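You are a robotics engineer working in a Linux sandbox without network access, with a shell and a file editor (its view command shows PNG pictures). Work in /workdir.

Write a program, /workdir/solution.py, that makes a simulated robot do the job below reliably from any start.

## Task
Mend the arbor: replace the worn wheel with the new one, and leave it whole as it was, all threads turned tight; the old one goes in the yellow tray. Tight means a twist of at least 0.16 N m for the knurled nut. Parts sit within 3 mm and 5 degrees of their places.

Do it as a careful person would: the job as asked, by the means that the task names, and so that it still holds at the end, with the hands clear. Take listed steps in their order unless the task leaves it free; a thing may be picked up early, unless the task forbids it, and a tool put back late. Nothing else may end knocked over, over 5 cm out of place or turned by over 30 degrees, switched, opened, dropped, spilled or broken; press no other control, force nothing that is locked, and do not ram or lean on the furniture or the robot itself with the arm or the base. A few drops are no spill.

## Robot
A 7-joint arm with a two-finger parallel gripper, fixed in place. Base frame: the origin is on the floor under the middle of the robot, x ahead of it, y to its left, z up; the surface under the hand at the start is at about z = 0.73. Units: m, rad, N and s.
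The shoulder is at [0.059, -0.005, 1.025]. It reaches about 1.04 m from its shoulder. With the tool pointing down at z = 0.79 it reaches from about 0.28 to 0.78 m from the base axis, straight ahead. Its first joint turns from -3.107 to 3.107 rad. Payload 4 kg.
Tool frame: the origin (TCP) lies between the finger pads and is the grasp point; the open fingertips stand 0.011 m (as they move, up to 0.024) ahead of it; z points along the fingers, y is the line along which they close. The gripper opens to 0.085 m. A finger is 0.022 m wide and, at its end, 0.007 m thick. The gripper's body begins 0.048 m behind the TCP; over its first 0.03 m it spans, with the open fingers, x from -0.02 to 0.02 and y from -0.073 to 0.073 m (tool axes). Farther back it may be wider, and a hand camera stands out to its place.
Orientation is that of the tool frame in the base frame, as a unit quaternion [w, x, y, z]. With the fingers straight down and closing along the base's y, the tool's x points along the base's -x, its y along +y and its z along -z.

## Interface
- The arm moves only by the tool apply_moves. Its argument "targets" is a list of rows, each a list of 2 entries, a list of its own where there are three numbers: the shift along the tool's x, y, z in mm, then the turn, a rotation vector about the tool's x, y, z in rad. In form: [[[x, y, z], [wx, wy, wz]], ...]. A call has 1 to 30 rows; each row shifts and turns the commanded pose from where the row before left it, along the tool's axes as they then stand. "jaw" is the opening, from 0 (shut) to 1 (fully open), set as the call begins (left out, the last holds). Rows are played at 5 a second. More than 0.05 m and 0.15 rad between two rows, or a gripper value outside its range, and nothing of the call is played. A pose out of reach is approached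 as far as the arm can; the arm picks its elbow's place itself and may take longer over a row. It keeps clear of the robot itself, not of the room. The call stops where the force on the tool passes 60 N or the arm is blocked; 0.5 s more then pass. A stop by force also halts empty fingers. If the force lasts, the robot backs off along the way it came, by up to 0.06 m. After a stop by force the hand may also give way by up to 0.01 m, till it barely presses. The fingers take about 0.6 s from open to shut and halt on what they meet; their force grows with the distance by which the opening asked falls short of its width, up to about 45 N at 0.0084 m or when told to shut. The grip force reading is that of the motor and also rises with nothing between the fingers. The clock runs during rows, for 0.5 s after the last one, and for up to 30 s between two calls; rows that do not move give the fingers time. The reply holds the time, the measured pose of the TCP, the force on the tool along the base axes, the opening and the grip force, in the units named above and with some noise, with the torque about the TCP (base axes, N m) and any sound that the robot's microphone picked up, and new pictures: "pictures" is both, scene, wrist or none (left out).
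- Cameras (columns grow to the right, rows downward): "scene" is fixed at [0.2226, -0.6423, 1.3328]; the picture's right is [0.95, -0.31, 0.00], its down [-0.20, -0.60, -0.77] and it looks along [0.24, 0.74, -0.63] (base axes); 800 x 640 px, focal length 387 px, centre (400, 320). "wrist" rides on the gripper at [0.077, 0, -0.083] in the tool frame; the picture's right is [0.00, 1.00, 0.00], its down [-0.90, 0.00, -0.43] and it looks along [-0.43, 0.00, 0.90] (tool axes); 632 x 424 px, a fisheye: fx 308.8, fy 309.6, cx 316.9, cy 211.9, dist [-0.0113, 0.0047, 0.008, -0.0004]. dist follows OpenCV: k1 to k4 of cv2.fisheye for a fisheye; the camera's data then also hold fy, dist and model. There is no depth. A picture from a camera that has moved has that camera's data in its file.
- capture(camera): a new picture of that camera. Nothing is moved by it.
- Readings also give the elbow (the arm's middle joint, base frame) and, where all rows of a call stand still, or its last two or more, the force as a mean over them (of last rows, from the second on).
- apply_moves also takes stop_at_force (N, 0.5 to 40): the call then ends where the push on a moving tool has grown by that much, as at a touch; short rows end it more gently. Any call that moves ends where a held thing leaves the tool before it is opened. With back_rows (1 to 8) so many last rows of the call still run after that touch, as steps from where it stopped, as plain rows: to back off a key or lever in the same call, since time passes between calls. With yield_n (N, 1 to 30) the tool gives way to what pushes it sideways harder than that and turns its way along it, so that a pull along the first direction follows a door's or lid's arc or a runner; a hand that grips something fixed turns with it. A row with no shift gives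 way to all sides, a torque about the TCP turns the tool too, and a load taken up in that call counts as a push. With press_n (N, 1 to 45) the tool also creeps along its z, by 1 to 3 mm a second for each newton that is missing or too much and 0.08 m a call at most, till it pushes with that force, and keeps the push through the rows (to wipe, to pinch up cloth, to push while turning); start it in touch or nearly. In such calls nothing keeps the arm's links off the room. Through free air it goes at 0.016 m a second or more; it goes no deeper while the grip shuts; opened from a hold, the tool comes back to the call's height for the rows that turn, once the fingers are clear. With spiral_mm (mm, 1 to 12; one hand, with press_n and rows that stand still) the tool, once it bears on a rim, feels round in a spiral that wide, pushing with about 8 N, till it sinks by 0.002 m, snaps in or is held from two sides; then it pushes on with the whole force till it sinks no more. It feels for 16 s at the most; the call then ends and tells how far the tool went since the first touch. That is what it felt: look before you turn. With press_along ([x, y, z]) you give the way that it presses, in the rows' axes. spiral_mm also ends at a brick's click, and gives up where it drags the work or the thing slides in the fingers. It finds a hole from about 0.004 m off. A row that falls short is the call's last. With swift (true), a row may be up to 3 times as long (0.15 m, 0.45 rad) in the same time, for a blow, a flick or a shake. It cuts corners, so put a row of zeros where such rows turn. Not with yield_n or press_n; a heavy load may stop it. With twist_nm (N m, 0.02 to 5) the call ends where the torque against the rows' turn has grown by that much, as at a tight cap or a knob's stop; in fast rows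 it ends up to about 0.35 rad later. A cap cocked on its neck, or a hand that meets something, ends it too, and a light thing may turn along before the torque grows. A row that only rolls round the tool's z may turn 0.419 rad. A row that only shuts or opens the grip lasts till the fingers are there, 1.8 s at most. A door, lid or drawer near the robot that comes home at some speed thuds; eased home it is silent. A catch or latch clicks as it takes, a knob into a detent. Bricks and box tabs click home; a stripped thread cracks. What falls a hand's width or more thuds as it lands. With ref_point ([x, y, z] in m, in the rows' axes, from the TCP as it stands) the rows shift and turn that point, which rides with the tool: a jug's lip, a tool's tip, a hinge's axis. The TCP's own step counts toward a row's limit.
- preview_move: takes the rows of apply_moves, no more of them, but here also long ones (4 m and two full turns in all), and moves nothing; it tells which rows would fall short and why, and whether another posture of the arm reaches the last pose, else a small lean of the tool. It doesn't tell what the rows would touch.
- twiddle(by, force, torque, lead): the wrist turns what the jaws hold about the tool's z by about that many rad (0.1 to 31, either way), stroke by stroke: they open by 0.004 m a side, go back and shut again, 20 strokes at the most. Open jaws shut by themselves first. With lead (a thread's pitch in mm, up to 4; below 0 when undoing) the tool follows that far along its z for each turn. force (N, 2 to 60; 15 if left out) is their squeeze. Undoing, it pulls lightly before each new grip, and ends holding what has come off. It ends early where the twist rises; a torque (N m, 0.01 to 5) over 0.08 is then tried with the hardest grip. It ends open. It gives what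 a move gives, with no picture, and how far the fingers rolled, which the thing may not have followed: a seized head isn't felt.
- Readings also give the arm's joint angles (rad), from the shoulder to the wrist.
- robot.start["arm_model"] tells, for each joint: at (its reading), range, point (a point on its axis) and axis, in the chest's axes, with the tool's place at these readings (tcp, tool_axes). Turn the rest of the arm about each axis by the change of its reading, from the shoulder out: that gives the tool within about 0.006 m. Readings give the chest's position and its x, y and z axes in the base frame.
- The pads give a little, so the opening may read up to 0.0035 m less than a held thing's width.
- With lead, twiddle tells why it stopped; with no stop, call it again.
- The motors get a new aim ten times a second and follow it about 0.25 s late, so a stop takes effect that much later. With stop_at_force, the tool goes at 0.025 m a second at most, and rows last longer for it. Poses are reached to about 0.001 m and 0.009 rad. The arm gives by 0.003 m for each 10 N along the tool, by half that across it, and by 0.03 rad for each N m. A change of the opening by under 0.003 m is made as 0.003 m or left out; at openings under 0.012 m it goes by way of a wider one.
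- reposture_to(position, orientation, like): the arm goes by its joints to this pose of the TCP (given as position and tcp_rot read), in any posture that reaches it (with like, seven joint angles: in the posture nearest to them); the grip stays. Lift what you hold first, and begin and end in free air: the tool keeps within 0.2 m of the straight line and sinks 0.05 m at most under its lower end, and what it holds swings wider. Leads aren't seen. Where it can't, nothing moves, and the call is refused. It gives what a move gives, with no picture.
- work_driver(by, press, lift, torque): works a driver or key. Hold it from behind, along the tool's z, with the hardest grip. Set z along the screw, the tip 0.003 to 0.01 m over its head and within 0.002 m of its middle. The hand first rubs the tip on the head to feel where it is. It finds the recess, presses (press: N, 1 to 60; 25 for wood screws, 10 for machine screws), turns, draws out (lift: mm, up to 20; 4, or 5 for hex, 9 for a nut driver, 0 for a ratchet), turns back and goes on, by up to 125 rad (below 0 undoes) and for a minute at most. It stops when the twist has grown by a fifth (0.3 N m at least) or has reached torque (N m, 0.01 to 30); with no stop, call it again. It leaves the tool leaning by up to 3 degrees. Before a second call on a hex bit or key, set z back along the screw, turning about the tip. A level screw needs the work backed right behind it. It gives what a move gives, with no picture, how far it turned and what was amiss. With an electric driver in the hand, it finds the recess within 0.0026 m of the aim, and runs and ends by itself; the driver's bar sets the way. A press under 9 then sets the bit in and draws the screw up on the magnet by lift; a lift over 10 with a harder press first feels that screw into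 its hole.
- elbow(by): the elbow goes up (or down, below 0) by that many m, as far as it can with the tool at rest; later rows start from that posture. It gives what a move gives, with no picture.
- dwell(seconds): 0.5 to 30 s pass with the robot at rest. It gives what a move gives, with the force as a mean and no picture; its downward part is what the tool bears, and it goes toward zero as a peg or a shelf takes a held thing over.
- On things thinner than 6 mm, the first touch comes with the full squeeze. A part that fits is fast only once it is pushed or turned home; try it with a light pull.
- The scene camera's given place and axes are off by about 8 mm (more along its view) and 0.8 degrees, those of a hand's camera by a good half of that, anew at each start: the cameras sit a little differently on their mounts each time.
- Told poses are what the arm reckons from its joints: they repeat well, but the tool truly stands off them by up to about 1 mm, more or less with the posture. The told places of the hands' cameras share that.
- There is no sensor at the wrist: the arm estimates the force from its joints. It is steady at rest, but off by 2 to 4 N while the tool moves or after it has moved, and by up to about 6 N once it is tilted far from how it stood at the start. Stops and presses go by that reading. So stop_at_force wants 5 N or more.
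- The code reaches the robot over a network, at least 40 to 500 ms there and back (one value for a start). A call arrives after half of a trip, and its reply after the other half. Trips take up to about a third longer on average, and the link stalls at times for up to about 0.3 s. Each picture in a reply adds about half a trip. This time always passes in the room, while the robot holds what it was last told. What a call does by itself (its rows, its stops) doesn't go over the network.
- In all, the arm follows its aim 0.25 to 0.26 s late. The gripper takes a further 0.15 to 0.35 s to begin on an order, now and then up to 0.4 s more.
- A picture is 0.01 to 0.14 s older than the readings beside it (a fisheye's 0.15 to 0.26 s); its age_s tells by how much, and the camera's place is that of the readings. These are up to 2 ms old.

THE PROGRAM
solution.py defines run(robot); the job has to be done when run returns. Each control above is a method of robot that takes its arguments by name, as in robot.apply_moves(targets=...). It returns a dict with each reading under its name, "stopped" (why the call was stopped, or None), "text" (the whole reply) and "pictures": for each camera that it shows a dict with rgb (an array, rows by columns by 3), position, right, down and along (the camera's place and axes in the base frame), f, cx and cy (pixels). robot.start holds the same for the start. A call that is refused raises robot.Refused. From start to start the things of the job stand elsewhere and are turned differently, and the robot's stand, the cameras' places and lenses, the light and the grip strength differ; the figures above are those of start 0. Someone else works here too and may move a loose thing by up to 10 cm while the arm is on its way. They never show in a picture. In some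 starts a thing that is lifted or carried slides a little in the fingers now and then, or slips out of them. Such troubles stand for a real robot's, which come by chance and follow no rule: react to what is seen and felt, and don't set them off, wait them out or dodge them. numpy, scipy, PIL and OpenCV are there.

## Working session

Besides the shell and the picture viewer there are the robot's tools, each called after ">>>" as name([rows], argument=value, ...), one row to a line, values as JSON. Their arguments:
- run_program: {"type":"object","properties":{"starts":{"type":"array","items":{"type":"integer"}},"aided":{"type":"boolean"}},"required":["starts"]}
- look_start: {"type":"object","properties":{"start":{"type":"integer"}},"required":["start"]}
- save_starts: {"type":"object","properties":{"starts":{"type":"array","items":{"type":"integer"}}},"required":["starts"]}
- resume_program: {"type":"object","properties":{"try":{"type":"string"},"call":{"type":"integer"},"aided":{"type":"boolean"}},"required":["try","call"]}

Start 0 reads:
time_s: 0.0
position: [0.4187, -0.1906, 1.1174]
tcp_rot: [0.0, 0.0, 1.0, 0.0]
contact_force: [0.0, 0.0, 0.0]
wrist_torque: [0.0, 0.0, 0.0]
width: 0.0852
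gripper_force: 0.0
joint angles: [-0.183, 0.222, 0.408, 1.389, -0.089, 1.548, -2.557]
elbow: [0.1531, -0.023, 1.4347]
chest position: [0.0001, 0.0, 1.0248]
chest axes: [[1.0, 0.0004, 0.0], [-0.0004, 1.0, 0.0], [0.0, 0.0, 1.0]]
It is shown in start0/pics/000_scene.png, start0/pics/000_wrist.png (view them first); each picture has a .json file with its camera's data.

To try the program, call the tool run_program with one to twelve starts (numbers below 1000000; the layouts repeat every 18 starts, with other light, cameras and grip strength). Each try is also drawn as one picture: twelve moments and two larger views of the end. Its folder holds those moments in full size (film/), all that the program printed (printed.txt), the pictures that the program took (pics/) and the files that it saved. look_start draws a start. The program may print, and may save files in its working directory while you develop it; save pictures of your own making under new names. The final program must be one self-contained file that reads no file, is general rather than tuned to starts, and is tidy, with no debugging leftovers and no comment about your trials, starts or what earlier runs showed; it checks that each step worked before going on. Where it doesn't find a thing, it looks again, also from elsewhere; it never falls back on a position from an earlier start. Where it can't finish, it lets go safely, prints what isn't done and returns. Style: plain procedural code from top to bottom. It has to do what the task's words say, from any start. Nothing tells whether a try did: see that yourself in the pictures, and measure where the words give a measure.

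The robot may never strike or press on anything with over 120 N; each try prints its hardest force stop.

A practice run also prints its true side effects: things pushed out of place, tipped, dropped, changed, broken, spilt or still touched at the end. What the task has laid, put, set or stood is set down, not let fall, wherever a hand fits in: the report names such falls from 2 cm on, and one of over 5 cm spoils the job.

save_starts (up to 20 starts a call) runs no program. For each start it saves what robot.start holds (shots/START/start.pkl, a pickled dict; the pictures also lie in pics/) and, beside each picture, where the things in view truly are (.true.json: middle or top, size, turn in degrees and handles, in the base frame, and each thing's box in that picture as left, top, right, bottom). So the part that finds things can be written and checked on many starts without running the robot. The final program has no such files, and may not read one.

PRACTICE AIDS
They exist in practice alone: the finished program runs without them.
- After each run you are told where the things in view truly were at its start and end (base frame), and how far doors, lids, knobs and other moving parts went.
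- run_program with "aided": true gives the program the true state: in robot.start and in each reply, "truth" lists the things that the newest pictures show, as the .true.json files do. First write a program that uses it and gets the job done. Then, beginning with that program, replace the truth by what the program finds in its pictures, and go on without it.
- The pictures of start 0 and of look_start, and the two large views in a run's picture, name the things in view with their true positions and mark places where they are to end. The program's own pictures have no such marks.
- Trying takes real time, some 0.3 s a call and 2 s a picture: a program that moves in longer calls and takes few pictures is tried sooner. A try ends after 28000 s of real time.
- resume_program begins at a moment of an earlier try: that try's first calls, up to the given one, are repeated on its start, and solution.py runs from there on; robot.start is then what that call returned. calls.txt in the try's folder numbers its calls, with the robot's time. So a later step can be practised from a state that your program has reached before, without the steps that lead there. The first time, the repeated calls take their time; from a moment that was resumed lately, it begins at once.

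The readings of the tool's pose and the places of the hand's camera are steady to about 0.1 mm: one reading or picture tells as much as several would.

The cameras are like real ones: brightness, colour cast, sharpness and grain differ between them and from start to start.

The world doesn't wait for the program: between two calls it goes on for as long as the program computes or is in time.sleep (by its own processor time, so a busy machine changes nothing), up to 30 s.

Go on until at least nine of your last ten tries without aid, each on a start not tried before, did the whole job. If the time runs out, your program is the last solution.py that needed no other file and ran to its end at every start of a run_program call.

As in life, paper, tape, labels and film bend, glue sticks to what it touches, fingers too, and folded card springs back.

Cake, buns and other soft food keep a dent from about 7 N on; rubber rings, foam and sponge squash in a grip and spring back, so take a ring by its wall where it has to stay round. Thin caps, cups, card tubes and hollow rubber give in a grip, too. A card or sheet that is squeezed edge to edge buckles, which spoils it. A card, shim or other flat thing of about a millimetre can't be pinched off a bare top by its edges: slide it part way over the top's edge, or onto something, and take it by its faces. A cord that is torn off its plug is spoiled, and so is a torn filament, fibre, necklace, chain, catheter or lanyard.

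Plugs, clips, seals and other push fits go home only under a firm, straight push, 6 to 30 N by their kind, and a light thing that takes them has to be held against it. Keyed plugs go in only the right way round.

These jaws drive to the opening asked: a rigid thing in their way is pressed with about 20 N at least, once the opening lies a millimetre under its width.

```bash
cd /workdir; ls -laR . | head -50; cat start0/pics/*.json; nproc; free -g; python3 -c "import cv2, scipy, numpy; print(cv2.__version__, scipy.__version__, numpy.__version__)"
```

```text
.:
total 16
drwxr-xr-x  4 agent agent 4096 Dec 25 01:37 .
drwxr-xr-x 22 root  root  4096 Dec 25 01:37 ..
drwxr-xr-x  2 agent agent 4096 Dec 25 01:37 pics
drwxr-xr-x  3 agent agent 4096 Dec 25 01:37 start0

./pics:
total 8
drwxr-xr-x 2 agent agent 4096 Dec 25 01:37 .
drwxr-xr-x 4 agent agent 4096 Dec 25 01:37 ..

./start0:
total 12
drwxr-xr-x 3 agent agent 4096 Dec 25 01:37 .
drwxr-xr-x 4 agent agent 4096 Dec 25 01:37 ..
drwxr-xr-x 2 agent agent 4096 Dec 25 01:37 pics

./start0/pics:
total 1124
drwxr-xr-x 2 agent agent   4096 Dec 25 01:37 .
drwxr-xr-x 3 agent agent   4096 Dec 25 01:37 ..
-rw-r--r-- 1 agent agent    199 Jan  1  1970 000_scene.json
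-rw-r--r-- 1 agent agent 729663 Jan  1  1970 000_scene.png
-rw-r--r-- 1 agent agent    271 Jan  1  1970 000_wrist.json
-rw-r--r-- 1 agent agent 398803 Jan  1  1970 000_wrist.png
{"position": [0.2226, -0.6423, 1.3328], "right": [0.9493, -0.3144, 0.0], "down": [-0.1988, -0.6003, -0.7747], "along": [0.2436, 0.7354, -0.6323], "f": 387.4, "cx": 400.0, "cy": 320.0, "age_s": 0.109}{"position": [0.3415, -0.1902, 1.2002], "right": [-0.0, 1.0, -0.0005], "down": [0.9021, 0.0002, 0.4317], "along": [0.4317, -0.0004, -0.9021], "f": 308.8, "cx": 316.9, "cy": 211.9, "fy": 309.6, "dist": [-0.0113, 0.0047, 0.008, -0.0004], "model": "fisheye", "age_s": 0.234}2
               total        used        free      shared  buff/cache   available
Mem:               3           0           3           0           0           3
Swap:              0           0           0
4.12.0 1.16.1 2.3.5
```

View /workdir/start0/pics/000_scene.png

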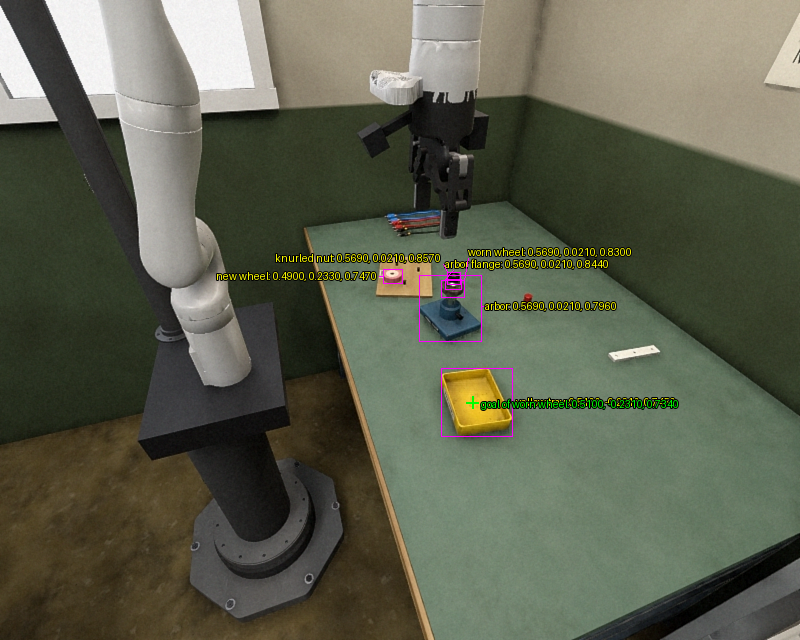

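View /workdir/start0/pics/000_wrist.png

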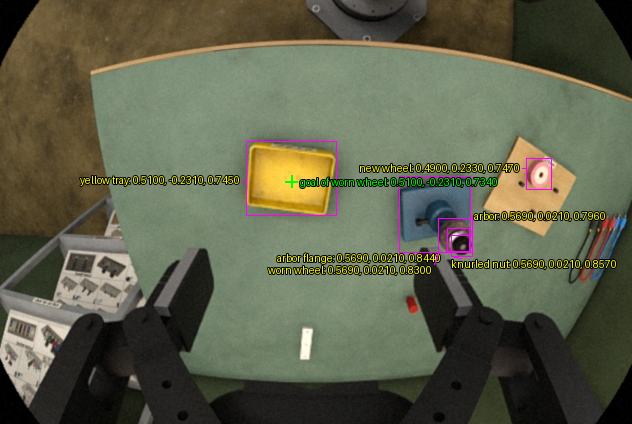

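>>> save_starts(starts=[0,1,2,3,4,5,6,7,8,9,10,11,12,13,14,15,16,17])

```text
shots/0: start.pkl, pics/000_scene.true.json, pics/000_wrist.true.json
shots/1: start.pkl, pics/000_scene.true.json, pics/000_wrist.true.json
shots/2: start.pkl, pics/000_scene.true.json, pics/000_wrist.true.json
shots/3: start.pkl, pics/000_scene.true.json, pics/000_wrist.true.json
shots/4: start.pkl, pics/000_scene.true.json, pics/000_wrist.true.json
shots/5: start.pkl, pics/000_scene.true.json, pics/000_wrist.true.json
shots/6: start.pkl, pics/000_scene.true.json, pics/000_wrist.true.json
shots/7: start.pkl, pics/000_scene.true.json, pics/000_wrist.true.json
shots/8: start.pkl, pics/000_scene.true.json, pics/000_wrist.true.json
shots/9: start.pkl, pics/000_scene.true.json, pics/000_wrist.true.json
shots/10: start.pkl, pics/000_scene.true.json, pics/000_wrist.true.json
shots/11: start.pkl, pics/000_scene.true.json, pics/000_wrist.true.json
shots/12: start.pkl, pics/000_scene.true.json, pics/000_wrist.true.json
shots/13: start.pkl, pics/000_scene.true.json, pics/000_wrist.true.json
shots/14: start.pkl, pics/000_scene.true.json, pics/000_wrist.true.json
shots/15: start.pkl, pics/000_scene.true.json, pics/000_wrist.true.json
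shots/16: start.pkl, pics/000_scene.true.json, pics/000_wrist.true.json
shots/17: start.pkl, pics/000_scene.true.json, pics/000_wrist.true.json
```

```bash
cd /workdir; ls shots/0 shots/0/pics; cat shots/0/pics/000_scene.true.json; echo; cat shots/0/pics/000_wrist.true.json; echo; python3 -c "
import pickle
d=pickle.load(open('shots/0/start.pkl','rb'))
for k,v in d.items():
    if k=='pictures':
        for c,p in v.items(): print(c,{a:(b if a!='rgb' else b.shape) for a,b in p.items()})
    else: print(k,':',v)
"
```

```text
shots/0:
pics
start.pkl

shots/0/pics:
000_scene.json
000_scene.png
000_scene.true.json
000_wrist.json
000_wrist.png
000_wrist.true.json
{"time_s": 0.0, "things": [{"name": "arbor", "centre": [0.569, 0.021, 0.796], "size": [0.13, 0.1, 0.133], "yaw": -80.0, "tilt": 0, "foot_top_z": [0.73, 0.863], "box": [419, 275, 481, 341]}, {"name": "new wheel", "centre": [0.49, 0.233, 0.747], "size": [0.052, 0.052, 0.016], "yaw": -4.0, "tilt": 0, "foot_top_z": [0.739, 0.755], "box": [383, 269, 402, 283]}, {"name": "arbor flange", "centre": [0.569, 0.021, 0.844], "size": [0.034, 0.034, 0.012], "yaw": -80.0, "tilt": 0, "foot_top_z": [0.838, 0.85], "box": [445, 279, 461, 289]}, {"name": "knurled nut", "centre": [0.569, 0.021, 0.857], "size": [0.028, 0.028, 0.014], "yaw": -80.0, "tilt": 0, "foot_top_z": [0.85, 0.864], "box": [447, 272, 460, 284]}, {"name": "worn wheel", "centre": [0.569, 0.021, 0.83], "size": [0.052, 0.052, 0.016], "yaw": -80.0, "tilt": 0, "foot_top_z": [0.822, 0.838], "box": [441, 280, 464, 297]}, {"name": "tray", "top": [0.51, -0.231, 0.734], "size": [0.124, 0.094], "yaw": -98.0}, {"name": "yellow tray", "centre": [0.51, -0.231, 0.745], "size": [0.13, 0.1, 0.03], "yaw": -98.0, "tilt": 0, "foot_top_z": [0.73, 0.76], "box": [441, 368, 512, 436]}]}
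{"time_s": 0.0, "things": [{"name": "arbor", "centre": [0.569, 0.021, 0.796], "size": [0.13, 0.1, 0.133], "yaw": -80.0, "tilt": 0, "foot_top_z": [0.73, 0.863], "box": [399, 176, 470, 252]}, {"name": "new wheel", "centre": [0.49, 0.233, 0.747], "size": [0.052, 0.052, 0.016], "yaw": -4.0, "tilt": 0, "foot_top_z": [0.739, 0.755], "box": [526, 158, 551, 189]}, {"name": "arbor flange", "centre": [0.569, 0.021, 0.844], "size": [0.034, 0.034, 0.012], "yaw": -80.0, "tilt": 0, "foot_top_z": [0.838, 0.85], "box": [447, 228, 469, 251]}, {"name": "knurled nut", "centre": [0.569, 0.021, 0.857], "size": [0.028, 0.028, 0.014], "yaw": -80.0, "tilt": 0, "foot_top_z": [0.85, 0.864], "box": [451, 235, 472, 256]}, {"name": "worn wheel", "centre": [0.569, 0.021, 0.83], "size": [0.052, 0.052, 0.016], "yaw": -80.0, "tilt": 0, "foot_top_z": [0.822, 0.838], "box": [438, 218, 472, 252]}, {"name": "tray", "top": [0.51, -0.231, 0.734], "size": [0.124, 0.094], "yaw": -98.0}, {"name": "yellow tray", "centre": [0.51, -0.231, 0.745], "size": [0.13, 0.1, 0.03], "yaw": -98.0, "tilt": 0, "foot_top_z": [0.73, 0.76], "box": [246, 141, 336, 215]}]}
stopped : None
text : time_s: 0.0
position: [0.4187, -0.1906, 1.1174]
tcp_rot: [0.0, 0.0, 1.0, 0.0]
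contact_force: [0.0, 0.0, 0.0]
wrist_torque: [0.0, 0.0, 0.0]
width: 0.0852
gripper_force: 0.0
joint angles: [-0.183, 0.222, 0.408, 1.389, -0.089, 1.548, -2.557]
elbow: [0.1531, -0.023, 1.4347]
chest position: [0.0001, 0.0, 1.0248]
chest axes: [[1.0, 0.0004, 0.0], [-0.0004, 1.0, 0.0], [0.0, 0.0, 1.0]]
time_s : 0.0
position : [0.4187, -0.1906, 1.1174]
tcp_rot : [0.0, 0.0, 1.0, 0.0]
contact_force : [0.0, 0.0, 0.0]
wrist_torque : [0.0, 0.0, 0.0]
width : 0.0852
gripper_force : 0.0
joint angles : [-0.183, 0.222, 0.408, 1.389, -0.089, 1.548, -2.557]
elbow : [0.1531, -0.023, 1.4347]
chest position : [0.0001, 0.0, 1.0248]
chest axes : [[1.0, 0.0004, 0.0], [-0.0004, 1.0, 0.0], [0.0, 0.0, 1.0]]
scene {'position': array([ 0.2226, -0.6423,  1.3328]), 'right': array([ 0.9493, -0.3144,  0.    ]), 'down': array([-0.1988, -0.6003, -0.7747]), 'along': array([ 0.2436,  0.7354, -0.6323]), 'f': 387.4, 'cx': 400.0, 'cy': 320.0, 'age_s': 0.109, 'rgb': (640, 800, 3)}
wrist {'position': array([ 0.3415, -0.1902,  1.2002]), 'right': array([-0.e+00,  1.e+00, -5.e-04]), 'down': array([9.021e-01, 2.000e-04, 4.317e-01]), 'along': array([ 4.317e-01, -4.000e-04, -9.021e-01]), 'f': 308.8, 'cx': 316.9, 'cy': 211.9, 'fy': 309.6, 'dist': array([-0.0113,  0.0047,  0.008 , -0.0004]), 'model': 'fisheye', 'age_s': 0.234, 'rgb': (424, 632, 3)}
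arm_model : {'at': [-0.18326, 0.22218, 0.40858, 1.38946, -0.08831, 1.54741, -2.55691], 'range': [[-3.05433, 3.05433], [-2.19911, 2.19911], [-3.05433, 3.05433], [0.03491, 2.53073], [-3.05433, 3.05433], [-2.04204, 2.04204], [-3.05433, 3.05433]], 'point': [[0.06, 0.0, -0.1284], [0.059, -0.0053, 0.0], [0.1034, -0.02, 0.2052], [0.1525, -0.0231, 0.4099], [0.3297, -0.1329, 0.4045], [0.4181, -0.1912, 0.4021], [0.4184, -0.191, 0.2346]], 'axis': [[0.0, 0.0, 1.0], [0.1822, 0.9833, 0.0], [-0.2166, 0.0401, -0.9754], [0.5483, 0.8317, -0.0875], [-0.8336, 0.5519, 0.023], [0.5521, 0.8338, 0.0007], [-0.0008, -0.0003, 1.0]], 'slides': [False, False, False, False, False, False, False], 'tcp': [0.4185, -0.191, 0.0926], 'tool_axes': [[-1.0, 0.0001, -0.0008], [0.0001, 1.0, 0.0003], [0.0008, 0.0003, -1.0]]}
```

```bash
cd /workdir; python3 -c "
import pickle,json,numpy as np
from PIL import Image
for s in range(18):
    d=pickle.load(open(f'shots/{s}/start.pkl','rb'))
    t=json.load(open(f'shots/{s}/pics/000_scene.true.json'))
    w=json.load(open(f'shots/{s}/pics/000_wrist.true.json'))
    print(s,d['position'],d['tcp_rot'],d['chest position'],d['pictures']['scene']['position'], [x['name'] for x in w['things']])
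    for x in t['things']:
        print('   ',x['name'],x.get('centre',x.get('top')),x['size'],x['yaw'],x.get('foot_top_z'))
for c,(W,H) in dict(scene=(800,640),wrist=(632,424)).items():
  for k in range(3):
    im=Image.new('RGB',(W*3,H*2))
    for i in range(6):
        d=pickle.load(open(f'shots/{k*6+i}/start.pkl','rb'))
        im.paste(Image.fromarray(d['pictures'][c]['rgb']),((i%3)*W,(i//3)*H))
    im.save(f'/tmp/m_{c}{k}.png')
"
```

```text
0 [0.4187, -0.1906, 1.1174] [0.0, 0.0, 1.0, 0.0] [0.0001, 0.0, 1.0248] [ 0.2226 -0.6423  1.3328] ['arbor', 'new wheel', 'arbor flange', 'knurled nut', 'worn wheel', 'tray', 'yellow tray']
    arbor [0.569, 0.021, 0.796] [0.13, 0.1, 0.133] -80.0 [0.73, 0.863]
    new wheel [0.49, 0.233, 0.747] [0.052, 0.052, 0.016] -4.0 [0.739, 0.755]
    arbor flange [0.569, 0.021, 0.844] [0.034, 0.034, 0.012] -80.0 [0.838, 0.85]
    knurled nut [0.569, 0.021, 0.857] [0.028, 0.028, 0.014] -80.0 [0.85, 0.864]
    worn wheel [0.569, 0.021, 0.83] [0.052, 0.052, 0.016] -80.0 [0.822, 0.838]
    tray [0.51, -0.231, 0.734] [0.124, 0.094] -98.0 None
    yellow tray [0.51, -0.231, 0.745] [0.13, 0.1, 0.03] -98.0 [0.73, 0.76]
1 [0.2819, -0.3294, 1.1259] [0.0, -0.001, 1.0, 0.0] [-0.0002, 0.0, 1.0246] [ 0.2258 -0.6446  1.3326] ['arbor', 'new wheel', 'arbor flange', 'knurled nut', 'worn wheel', 'tray']
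    arbor [0.754, -0.11, 0.796] [0.13, 0.1, 0.133] -150.0 [0.73, 0.863]
    new wheel [0.68, 0.043, 0.747] [0.052, 0.052, 0.016] 128.0 [0.739, 0.755]
    arbor flange [0.754, -0.11, 0.844] [0.034, 0.034, 0.012] -150.0 [0.838, 0.85]
    knurled nut [0.754, -0.11, 0.857] [0.028, 0.028, 0.014] -150.0 [0.85, 0.864]
    worn wheel [0.754, -0.11, 0.83] [0.052, 0.052, 0.016] -150.0 [0.822, 0.838]
    tray [0.709, -0.343, 0.734] [0.124, 0.094] -90.0 None
2 [0.453, 0.0789, 1.0528] [0.0, 0.0, 1.0, 0.0] [0.0, 0.0, 1.0249] [ 0.0558 -0.4936  1.3322] ['arbor', 'new wheel', 'arbor flange', 'knurled nut', 'worn wheel', 'tray', 'wheel board']
    arbor [0.699, -0.155, 0.796] [0.13, 0.1, 0.133] -115.0 [0.73, 0.863]
    new wheel [0.526, 0.139, 0.747] [0.052, 0.052, 0.016] -26.0 [0.739, 0.755]
    arbor flange [0.699, -0.155, 0.844] [0.034, 0.034, 0.012] -115.0 [0.838, 0.85]
    knurled nut [0.699, -0.155, 0.857] [0.028, 0.028, 0.014] -115.0 [0.85, 0.864]
    worn wheel [0.699, -0.155, 0.83] [0.052, 0.052, 0.016] -115.0 [0.822, 0.838]
    tray [0.584, -0.398, 0.734] [0.124, 0.094] -71.0 None
    wheel board [0.541, 0.127, 0.74] [0.2, 0.15, 0.021] -121.0 [0.73, 0.751]
3 [0.4669, 0.278, 1.0665] [0.0, -0.001, 1.0, 0.0] [0.0, 0.0001, 1.0247] [ 0.226  -0.6426  1.3352] ['arbor', 'new wheel', 'arbor flange', 'knurled nut', 'worn wheel', 'tray', 'wheel board', 'black plug', 'black plug', 'red plug']
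    arbor [0.63, 0.034, 0.796] [0.13, 0.1, 0.133] -57.0 [0.73, 0.863]
    new wheel [0.576, 0.208, 0.747] [0.052, 0.052, 0.016] -44.0 [0.739, 0.755]
    arbor flange [0.63, 0.034, 0.844] [0.034, 0.034, 0.012] -57.0 [0.838, 0.85]
    knurled nut [0.63, 0.034, 0.857] [0.028, 0.028, 0.014] -57.0 [0.85, 0.864]
    worn wheel [0.63, 0.034, 0.83] [0.052, 0.052, 0.016] -57.0 [0.822, 0.838]
    tray [0.498, -0.195, 0.734] [0.124, 0.094] -85.0 None
    wheel board [0.534, 0.234, 0.74] [0.2, 0.15, 0.021] -88.0 [0.73, 0.751]
    black plug [0.605, 0.479, 0.737] [0.014, 0.014, 0.045] 90.0 [0.73, 0.744]
    black plug [0.605, 0.515, 0.737] [0.014, 0.014, 0.045] 90.0 [0.73, 0.744]
    red plug [0.605, 0.536, 0.737] [0.014, 0.014, 0.045] 90.0 [0.73, 0.744]
4 [0.4494, -0.1026, 1.068] [-0.001, 0.0, 1.0, 0.0] [-0.0001, -0.0, 1.025] [ 0.2246 -0.4932  1.3329] ['arbor', 'new wheel', 'arbor flange', 'knurled nut', 'worn wheel', 'tray']
    arbor [0.675, -0.137, 0.796] [0.13, 0.1, 0.133] -61.0 [0.73, 0.863]
    new wheel [0.778, 0.06, 0.746] [0.052, 0.052, 0.016] -127.0 [0.726, 0.765]
    arbor flange [0.675, -0.137, 0.844] [0.034, 0.034, 0.012] -61.0 [0.838, 0.85]
    knurled nut [0.675, -0.137, 0.857] [0.028, 0.028, 0.014] -61.0 [0.85, 0.864]
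    worn wheel [0.675, -0.137, 0.83] [0.052, 0.052, 0.016] -61.0 [0.822, 0.838]
    tray [0.7, -0.359, 0.734] [0.124, 0.094] -93.0 None
5 [0.3601, 0.2866, 1.0845] [0.0, 0.0, 1.0, 0.0] [-0.0001, -0.0, 1.0248] [ 0.4009 -0.6407  1.3348] ['arbor', 'new wheel', 'arbor flange', 'knurled nut', 'worn wheel', 'tray', 'wheel board']
    arbor [0.666, 0.065, 0.796] [0.13, 0.1, 0.133] -104.0 [0.73, 0.863]
    new wheel [0.55, 0.191, 0.747] [0.052, 0.052, 0.016] -97.0 [0.739, 0.755]
    arbor flange [0.666, 0.065, 0.844] [0.034, 0.034, 0.012] -104.0 [0.838, 0.85]
    knurled nut [0.666, 0.065, 0.857] [0.028, 0.028, 0.014] -104.0 [0.85, 0.864]
    worn wheel [0.666, 0.065, 0.83] [0.052, 0.052, 0.016] -104.0 [0.822, 0.838]
    tray [0.62, -0.144, 0.734] [0.124, 0.094] -103.0 None
    wheel board [0.606, 0.268, 0.74] [0.2, 0.15, 0.021] -100.0 [0.73, 0.751]
6 [0.4509, 0.0916, 1.0323] [0.0, 0.0, 1.0, 0.0] [-0.0, -0.0001, 1.0248] [ 0.2253 -0.4944  1.4922] ['arbor', 'new wheel', 'arbor flange', 'knurled nut', 'worn wheel', 'tray', 'wheel board']
    arbor [0.672, -0.092, 0.796] [0.13, 0.1, 0.133] -136.0 [0.73, 0.863]
    new wheel [0.745, 0.061, 0.747] [0.052, 0.052, 0.016] 90.0 [0.739, 0.755]
    arbor flange [0.672, -0.092, 0.844] [0.034, 0.034, 0.012] -136.0 [0.838, 0.85]
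    knurled nut [0.672, -0.092, 0.857] [0.028, 0.028, 0.014] -136.0 [0.85, 0.864]
    worn wheel [0.672, -0.092, 0.83] [0.052, 0.052, 0.016] -136.0 [0.822, 0.838]
    tray [0.659, -0.346, 0.734] [0.124, 0.094] -74.0 None
    wheel board [0.692, 0.141, 0.74] [0.2, 0.15, 0.021] -60.0 [0.73, 0.751]
7 [0.4512, 0.1418, 1.0796] [0.001, 0.001, 1.0, 0.001] [0.0, -0.0001, 1.0247] [ 0.054  -0.4958  1.4906] ['arbor', 'new wheel', 'arbor flange', 'knurled nut', 'worn wheel', 'tray', 'wheel board']
    arbor [0.633, -0.15, 0.796] [0.13, 0.1, 0.133] -95.0 [0.73, 0.863]
    new wheel [0.588, 0.052, 0.747] [0.052, 0.052, 0.016] -20.0 [0.739, 0.755]
    arbor flange [0.633, -0.15, 0.844] [0.034, 0.034, 0.012] -95.0 [0.838, 0.85]
    knurled nut [0.633, -0.15, 0.857] [0.028, 0.028, 0.014] -95.0 [0.85, 0.864]
    worn wheel [0.633, -0.15, 0.83] [0.052, 0.052, 0.016] -95.0 [0.822, 0.838]
    tray [0.546, -0.331, 0.734] [0.124, 0.094] -91.0 None
    wheel board [0.621, 0.134, 0.74] [0.2, 0.15, 0.021] -76.0 [0.73, 0.751]
8 [0.4191, 0.1896, 1.0672] [0.0, 0.0, 1.0, 0.0] [0.0001, -0.0001, 1.0247] [ 0.4049 -0.6429  1.3334] ['arbor', 'new wheel', 'arbor flange', 'knurled nut', 'worn wheel', 'tray', 'wheel board', 'black plug', 'black plug', 'red plug', 'red plug']
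    arbor [0.541, -0.136, 0.796] [0.13, 0.1, 0.133] -77.0 [0.73, 0.863]
    new wheel [0.492, 0.004, 0.747] [0.052, 0.052, 0.016] 6.0 [0.739, 0.755]
    arbor flange [0.541, -0.136, 0.844] [0.034, 0.034, 0.012] -77.0 [0.838, 0.85]
    knurled nut [0.541, -0.136, 0.857] [0.028, 0.028, 0.014] -77.0 [0.85, 0.864]
    worn wheel [0.541, -0.136, 0.83] [0.052, 0.052, 0.016] -77.0 [0.822, 0.838]
    tray [0.547, -0.339, 0.734] [0.124, 0.094] -90.0 None
    wheel board [0.492, 0.098, 0.74] [0.2, 0.15, 0.021] -76.0 [0.73, 0.751]
    black plug [0.605, 0.329, 0.737] [0.014, 0.014, 0.045] 90.0 [0.73, 0.744]
    black plug [0.605, 0.365, 0.737] [0.014, 0.014, 0.045] 90.0 [0.73, 0.744]
    red plug [0.605, 0.386, 0.737] [0.014, 0.014, 0.045] 90.0 [0.73, 0.744]
    red plug [0.605, 0.422, 0.737] [0.014, 0.014, 0.045] 90.0 [0.73, 0.744]
9 [0.4609, 0.1577, 1.0765] [0.0, -0.001, 1.0, 0.0] [0.0001, -0.0001, 1.0249] [ 0.4056 -0.6441  1.3328] ['arbor', 'new wheel', 'arbor flange', 'knurled nut', 'worn wheel', 'tray', 'wheel board']
    arbor [0.765, -0.058, 0.796] [0.13, 0.1, 0.133] -43.0 [0.73, 0.863]
    new wheel [0.7, 0.226, 0.747] [0.052, 0.052, 0.016] 178.0 [0.739, 0.755]
    arbor flange [0.765, -0.058, 0.844] [0.034, 0.034, 0.012] -43.0 [0.838, 0.85]
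    knurled nut [0.765, -0.058, 0.857] [0.028, 0.028, 0.014] -43.0 [0.85, 0.864]
    worn wheel [0.765, -0.058, 0.83] [0.052, 0.052, 0.016] -43.0 [0.822, 0.838]
    tray [0.676, -0.287, 0.734] [0.124, 0.094] -72.0 None
    wheel board [0.689, 0.18, 0.74] [0.2, 0.15, 0.021] -80.0 [0.73, 0.751]
10 [0.4731, -0.2671, 1.0214] [0.0, 0.0, 1.0, 0.0] [-0.0, 0.0001, 1.0247] [0.0545 0.4917 1.3347] ['arbor', 'arbor flange', 'new wheel', 'arbor flange', 'knurled nut', 'worn wheel', 'tray', 'yellow tray']
    arbor [0.729, 0.103, 0.796] [0.13, 0.1, 0.133] -88.0 [0.73, 0.863]
    arbor flange [0.729, 0.103, 0.816] [0.034, 0.034, 0.012] -88.0 [0.81, 0.822]
    new wheel [0.528, 0.225, 0.747] [0.052, 0.052, 0.016] -116.0 [0.739, 0.755]
    arbor flange [0.729, 0.103, 0.844] [0.034, 0.034, 0.012] -88.0 [0.838, 0.85]
    knurled nut [0.729, 0.103, 0.857] [0.028, 0.028, 0.014] -88.0 [0.85, 0.864]
    worn wheel [0.729, 0.103, 0.83] [0.052, 0.052, 0.016] -88.0 [0.822, 0.838]
    tray [0.623, -0.146, 0.734] [0.124, 0.094] -123.0 None
    yellow tray [0.623, -0.146, 0.745] [0.13, 0.1, 0.03] -123.0 [0.73, 0.76]
11 [0.4641, -0.1493, 1.0589] [0.0, 0.0, 1.0, 0.0] [0.0002, -0.0, 1.0249] [ 0.2249 -0.6412  1.3365] ['arbor', 'new wheel', 'arbor flange', 'knurled nut', 'worn wheel', 'tray', 'yellow tray']
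    arbor [0.545, -0.018, 0.796] [0.13, 0.1, 0.133] -31.0 [0.73, 0.863]
    new wheel [0.537, 0.206, 0.747] [0.052, 0.052, 0.016] -143.0 [0.739, 0.755]
    arbor flange [0.545, -0.018, 0.844] [0.034, 0.034, 0.012] -31.0 [0.838, 0.85]
    knurled nut [0.545, -0.018, 0.857] [0.028, 0.028, 0.014] -31.0 [0.85, 0.864]
    worn wheel [0.545, -0.018, 0.83] [0.052, 0.052, 0.016] -31.0 [0.822, 0.838]
    tray [0.622, -0.252, 0.734] [0.124, 0.094] -93.0 None
    yellow tray [0.622, -0.252, 0.745] [0.13, 0.1, 0.03] -93.0 [0.73, 0.76]
12 [0.4131, 0.2021, 1.1033] [0.0, -0.001, 1.0, 0.0] [-0.0001, 0.0, 1.0247] [ 0.2205 -0.6413  1.3335] ['arbor', 'new wheel', 'arbor flange', 'knurled nut', 'worn wheel', 'tray', 'wheel board']
    arbor [0.489, -0.005, 0.796] [0.13, 0.1, 0.133] -109.0 [0.73, 0.863]
    new wheel [0.564, 0.207, 0.747] [0.052, 0.052, 0.016] 133.0 [0.739, 0.755]
    arbor flange [0.489, -0.005, 0.844] [0.034, 0.034, 0.012] -109.0 [0.838, 0.85]
    knurled nut [0.489, -0.005, 0.857] [0.028, 0.028, 0.014] -109.0 [0.85, 0.864]
    worn wheel [0.489, -0.005, 0.83] [0.052, 0.052, 0.016] -109.0 [0.822, 0.838]
    tray [0.605, -0.225, 0.734] [0.124, 0.094] -92.0 None
    wheel board [0.611, 0.261, 0.74] [0.2, 0.15, 0.021] -88.0 [0.73, 0.751]
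13 [0.4306, -0.1617, 1.0981] [0.001, 0.0, 1.0, 0.001] [-0.0, 0.0001, 1.0247] [ 0.0553 -0.4918  1.3356] ['arbor', 'new wheel', 'arbor flange', 'knurled nut', 'worn wheel', 'tray']
    arbor [0.74, 0.005, 0.796] [0.13, 0.1, 0.133] -47.0 [0.73, 0.863]
    new wheel [0.66, 0.232, 0.747] [0.052, 0.052, 0.016] -159.0 [0.739, 0.755]
    arbor flange [0.74, 0.005, 0.844] [0.034, 0.034, 0.012] -47.0 [0.838, 0.85]
    knurled nut [0.74, 0.005, 0.857] [0.028, 0.028, 0.014] -47.0 [0.85, 0.864]
    worn wheel [0.74, 0.005, 0.83] [0.052, 0.052, 0.016] -47.0 [0.822, 0.838]
    tray [0.753, -0.187, 0.734] [0.124, 0.094] -123.0 None
14 [0.4252, -0.1746, 1.1076] [0.0, -0.001, 1.0, 0.0] [0.0001, -0.0, 1.0247] [ 0.2283 -0.6457  1.3347] ['arbor', 'new wheel', 'arbor flange', 'knurled nut', 'worn wheel', 'tray', 'yellow tray']
    arbor [0.543, -0.043, 0.796] [0.13, 0.1, 0.133] -94.0 [0.73, 0.863]
    new wheel [0.524, 0.208, 0.747] [0.052, 0.052, 0.016] 133.0 [0.739, 0.755]
    arbor flange [0.543, -0.043, 0.844] [0.034, 0.034, 0.012] -94.0 [0.838, 0.85]
    knurled nut [0.543, -0.043, 0.857] [0.028, 0.028, 0.014] -94.0 [0.85, 0.864]
    worn wheel [0.543, -0.043, 0.83] [0.052, 0.052, 0.016] -94.0 [0.822, 0.838]
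    tray [0.624, -0.217, 0.734] [0.124, 0.094] -68.0 None
    yellow tray [0.624, -0.217, 0.745] [0.13, 0.1, 0.03] -68.0 [0.73, 0.76]
15 [0.4593, 0.0007, 1.0505] [-0.001, 0.0, 1.0, 0.0] [0.0001, -0.0001, 1.0248] [ 0.3994 -0.642   1.3327] ['arbor', 'new wheel', 'arbor flange', 'knurled nut', 'worn wheel', 'tray', 'wheel board', 'end stop', 'yellow tray']
    arbor [0.651, -0.043, 0.796] [0.13, 0.1, 0.133] -119.0 [0.73, 0.863]
    new wheel [0.517, 0.224, 0.747] [0.052, 0.052, 0.016] -57.0 [0.739, 0.755]
    arbor flange [0.651, -0.043, 0.844] [0.034, 0.034, 0.012] -119.0 [0.838, 0.85]
    knurled nut [0.651, -0.043, 0.857] [0.028, 0.028, 0.014] -119.0 [0.85, 0.864]
    worn wheel [0.651, -0.043, 0.83] [0.052, 0.052, 0.016] -119.0 [0.822, 0.838]
    tray [0.53, -0.293, 0.734] [0.124, 0.094] -64.0 None
    wheel board [0.557, 0.201, 0.74] [0.2, 0.15, 0.021] -123.0 [0.73, 0.751]
    end stop [0.775, -0.045, 0.752] [0.02, 0.02, 0.044] -103.0 [0.73, 0.774]
    yellow tray [0.53, -0.293, 0.745] [0.13, 0.1, 0.03] -64.0 [0.73, 0.76]
16 [0.4596, 0.0173, 1.1044] [0.0, 0.0, 1.0, 0.0] [-0.0001, 0.0001, 1.0249] [ 0.405  -0.6429  1.3335] ['arbor', 'new wheel', 'arbor flange', 'knurled nut', 'worn wheel', 'tray']
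    arbor [0.715, -0.103, 0.796] [0.13, 0.1, 0.133] -48.0 [0.73, 0.863]
    new wheel [0.683, 0.043, 0.747] [0.052, 0.052, 0.016] 158.0 [0.739, 0.755]
    arbor flange [0.715, -0.103, 0.844] [0.034, 0.034, 0.012] -48.0 [0.838, 0.85]
    knurled nut [0.715, -0.103, 0.857] [0.028, 0.028, 0.014] -48.0 [0.85, 0.864]
    worn wheel [0.715, -0.103, 0.83] [0.052, 0.052, 0.016] -48.0 [0.822, 0.838]
    tray [0.707, -0.281, 0.734] [0.124, 0.094] -81.0 None
17 [0.4288, 0.1654, 1.0757] [0.0, -0.001, 1.0, 0.0] [0.0001, -0.0, 1.0247] [ 0.4035 -0.6415  1.3343] ['arbor', 'new wheel', 'arbor flange', 'knurled nut', 'worn wheel', 'tray', 'wheel board']
    arbor [0.646, 0.081, 0.796] [0.13, 0.1, 0.133] -84.0 [0.73, 0.863]
    new wheel [0.515, 0.216, 0.746] [0.052, 0.052, 0.016] 37.0 [0.727, 0.765]
    arbor flange [0.646, 0.081, 0.844] [0.034, 0.034, 0.012] -84.0 [0.838, 0.85]
    knurled nut [0.646, 0.081, 0.857] [0.028, 0.028, 0.014] -84.0 [0.85, 0.864]
    worn wheel [0.646, 0.081, 0.83] [0.052, 0.052, 0.016] -84.0 [0.822, 0.838]
    tray [0.574, -0.197, 0.734] [0.124, 0.094] -71.0 None
    wheel board [0.595, 0.285, 0.74] [0.2, 0.15, 0.021] -90.0 [0.73, 0.751]
```

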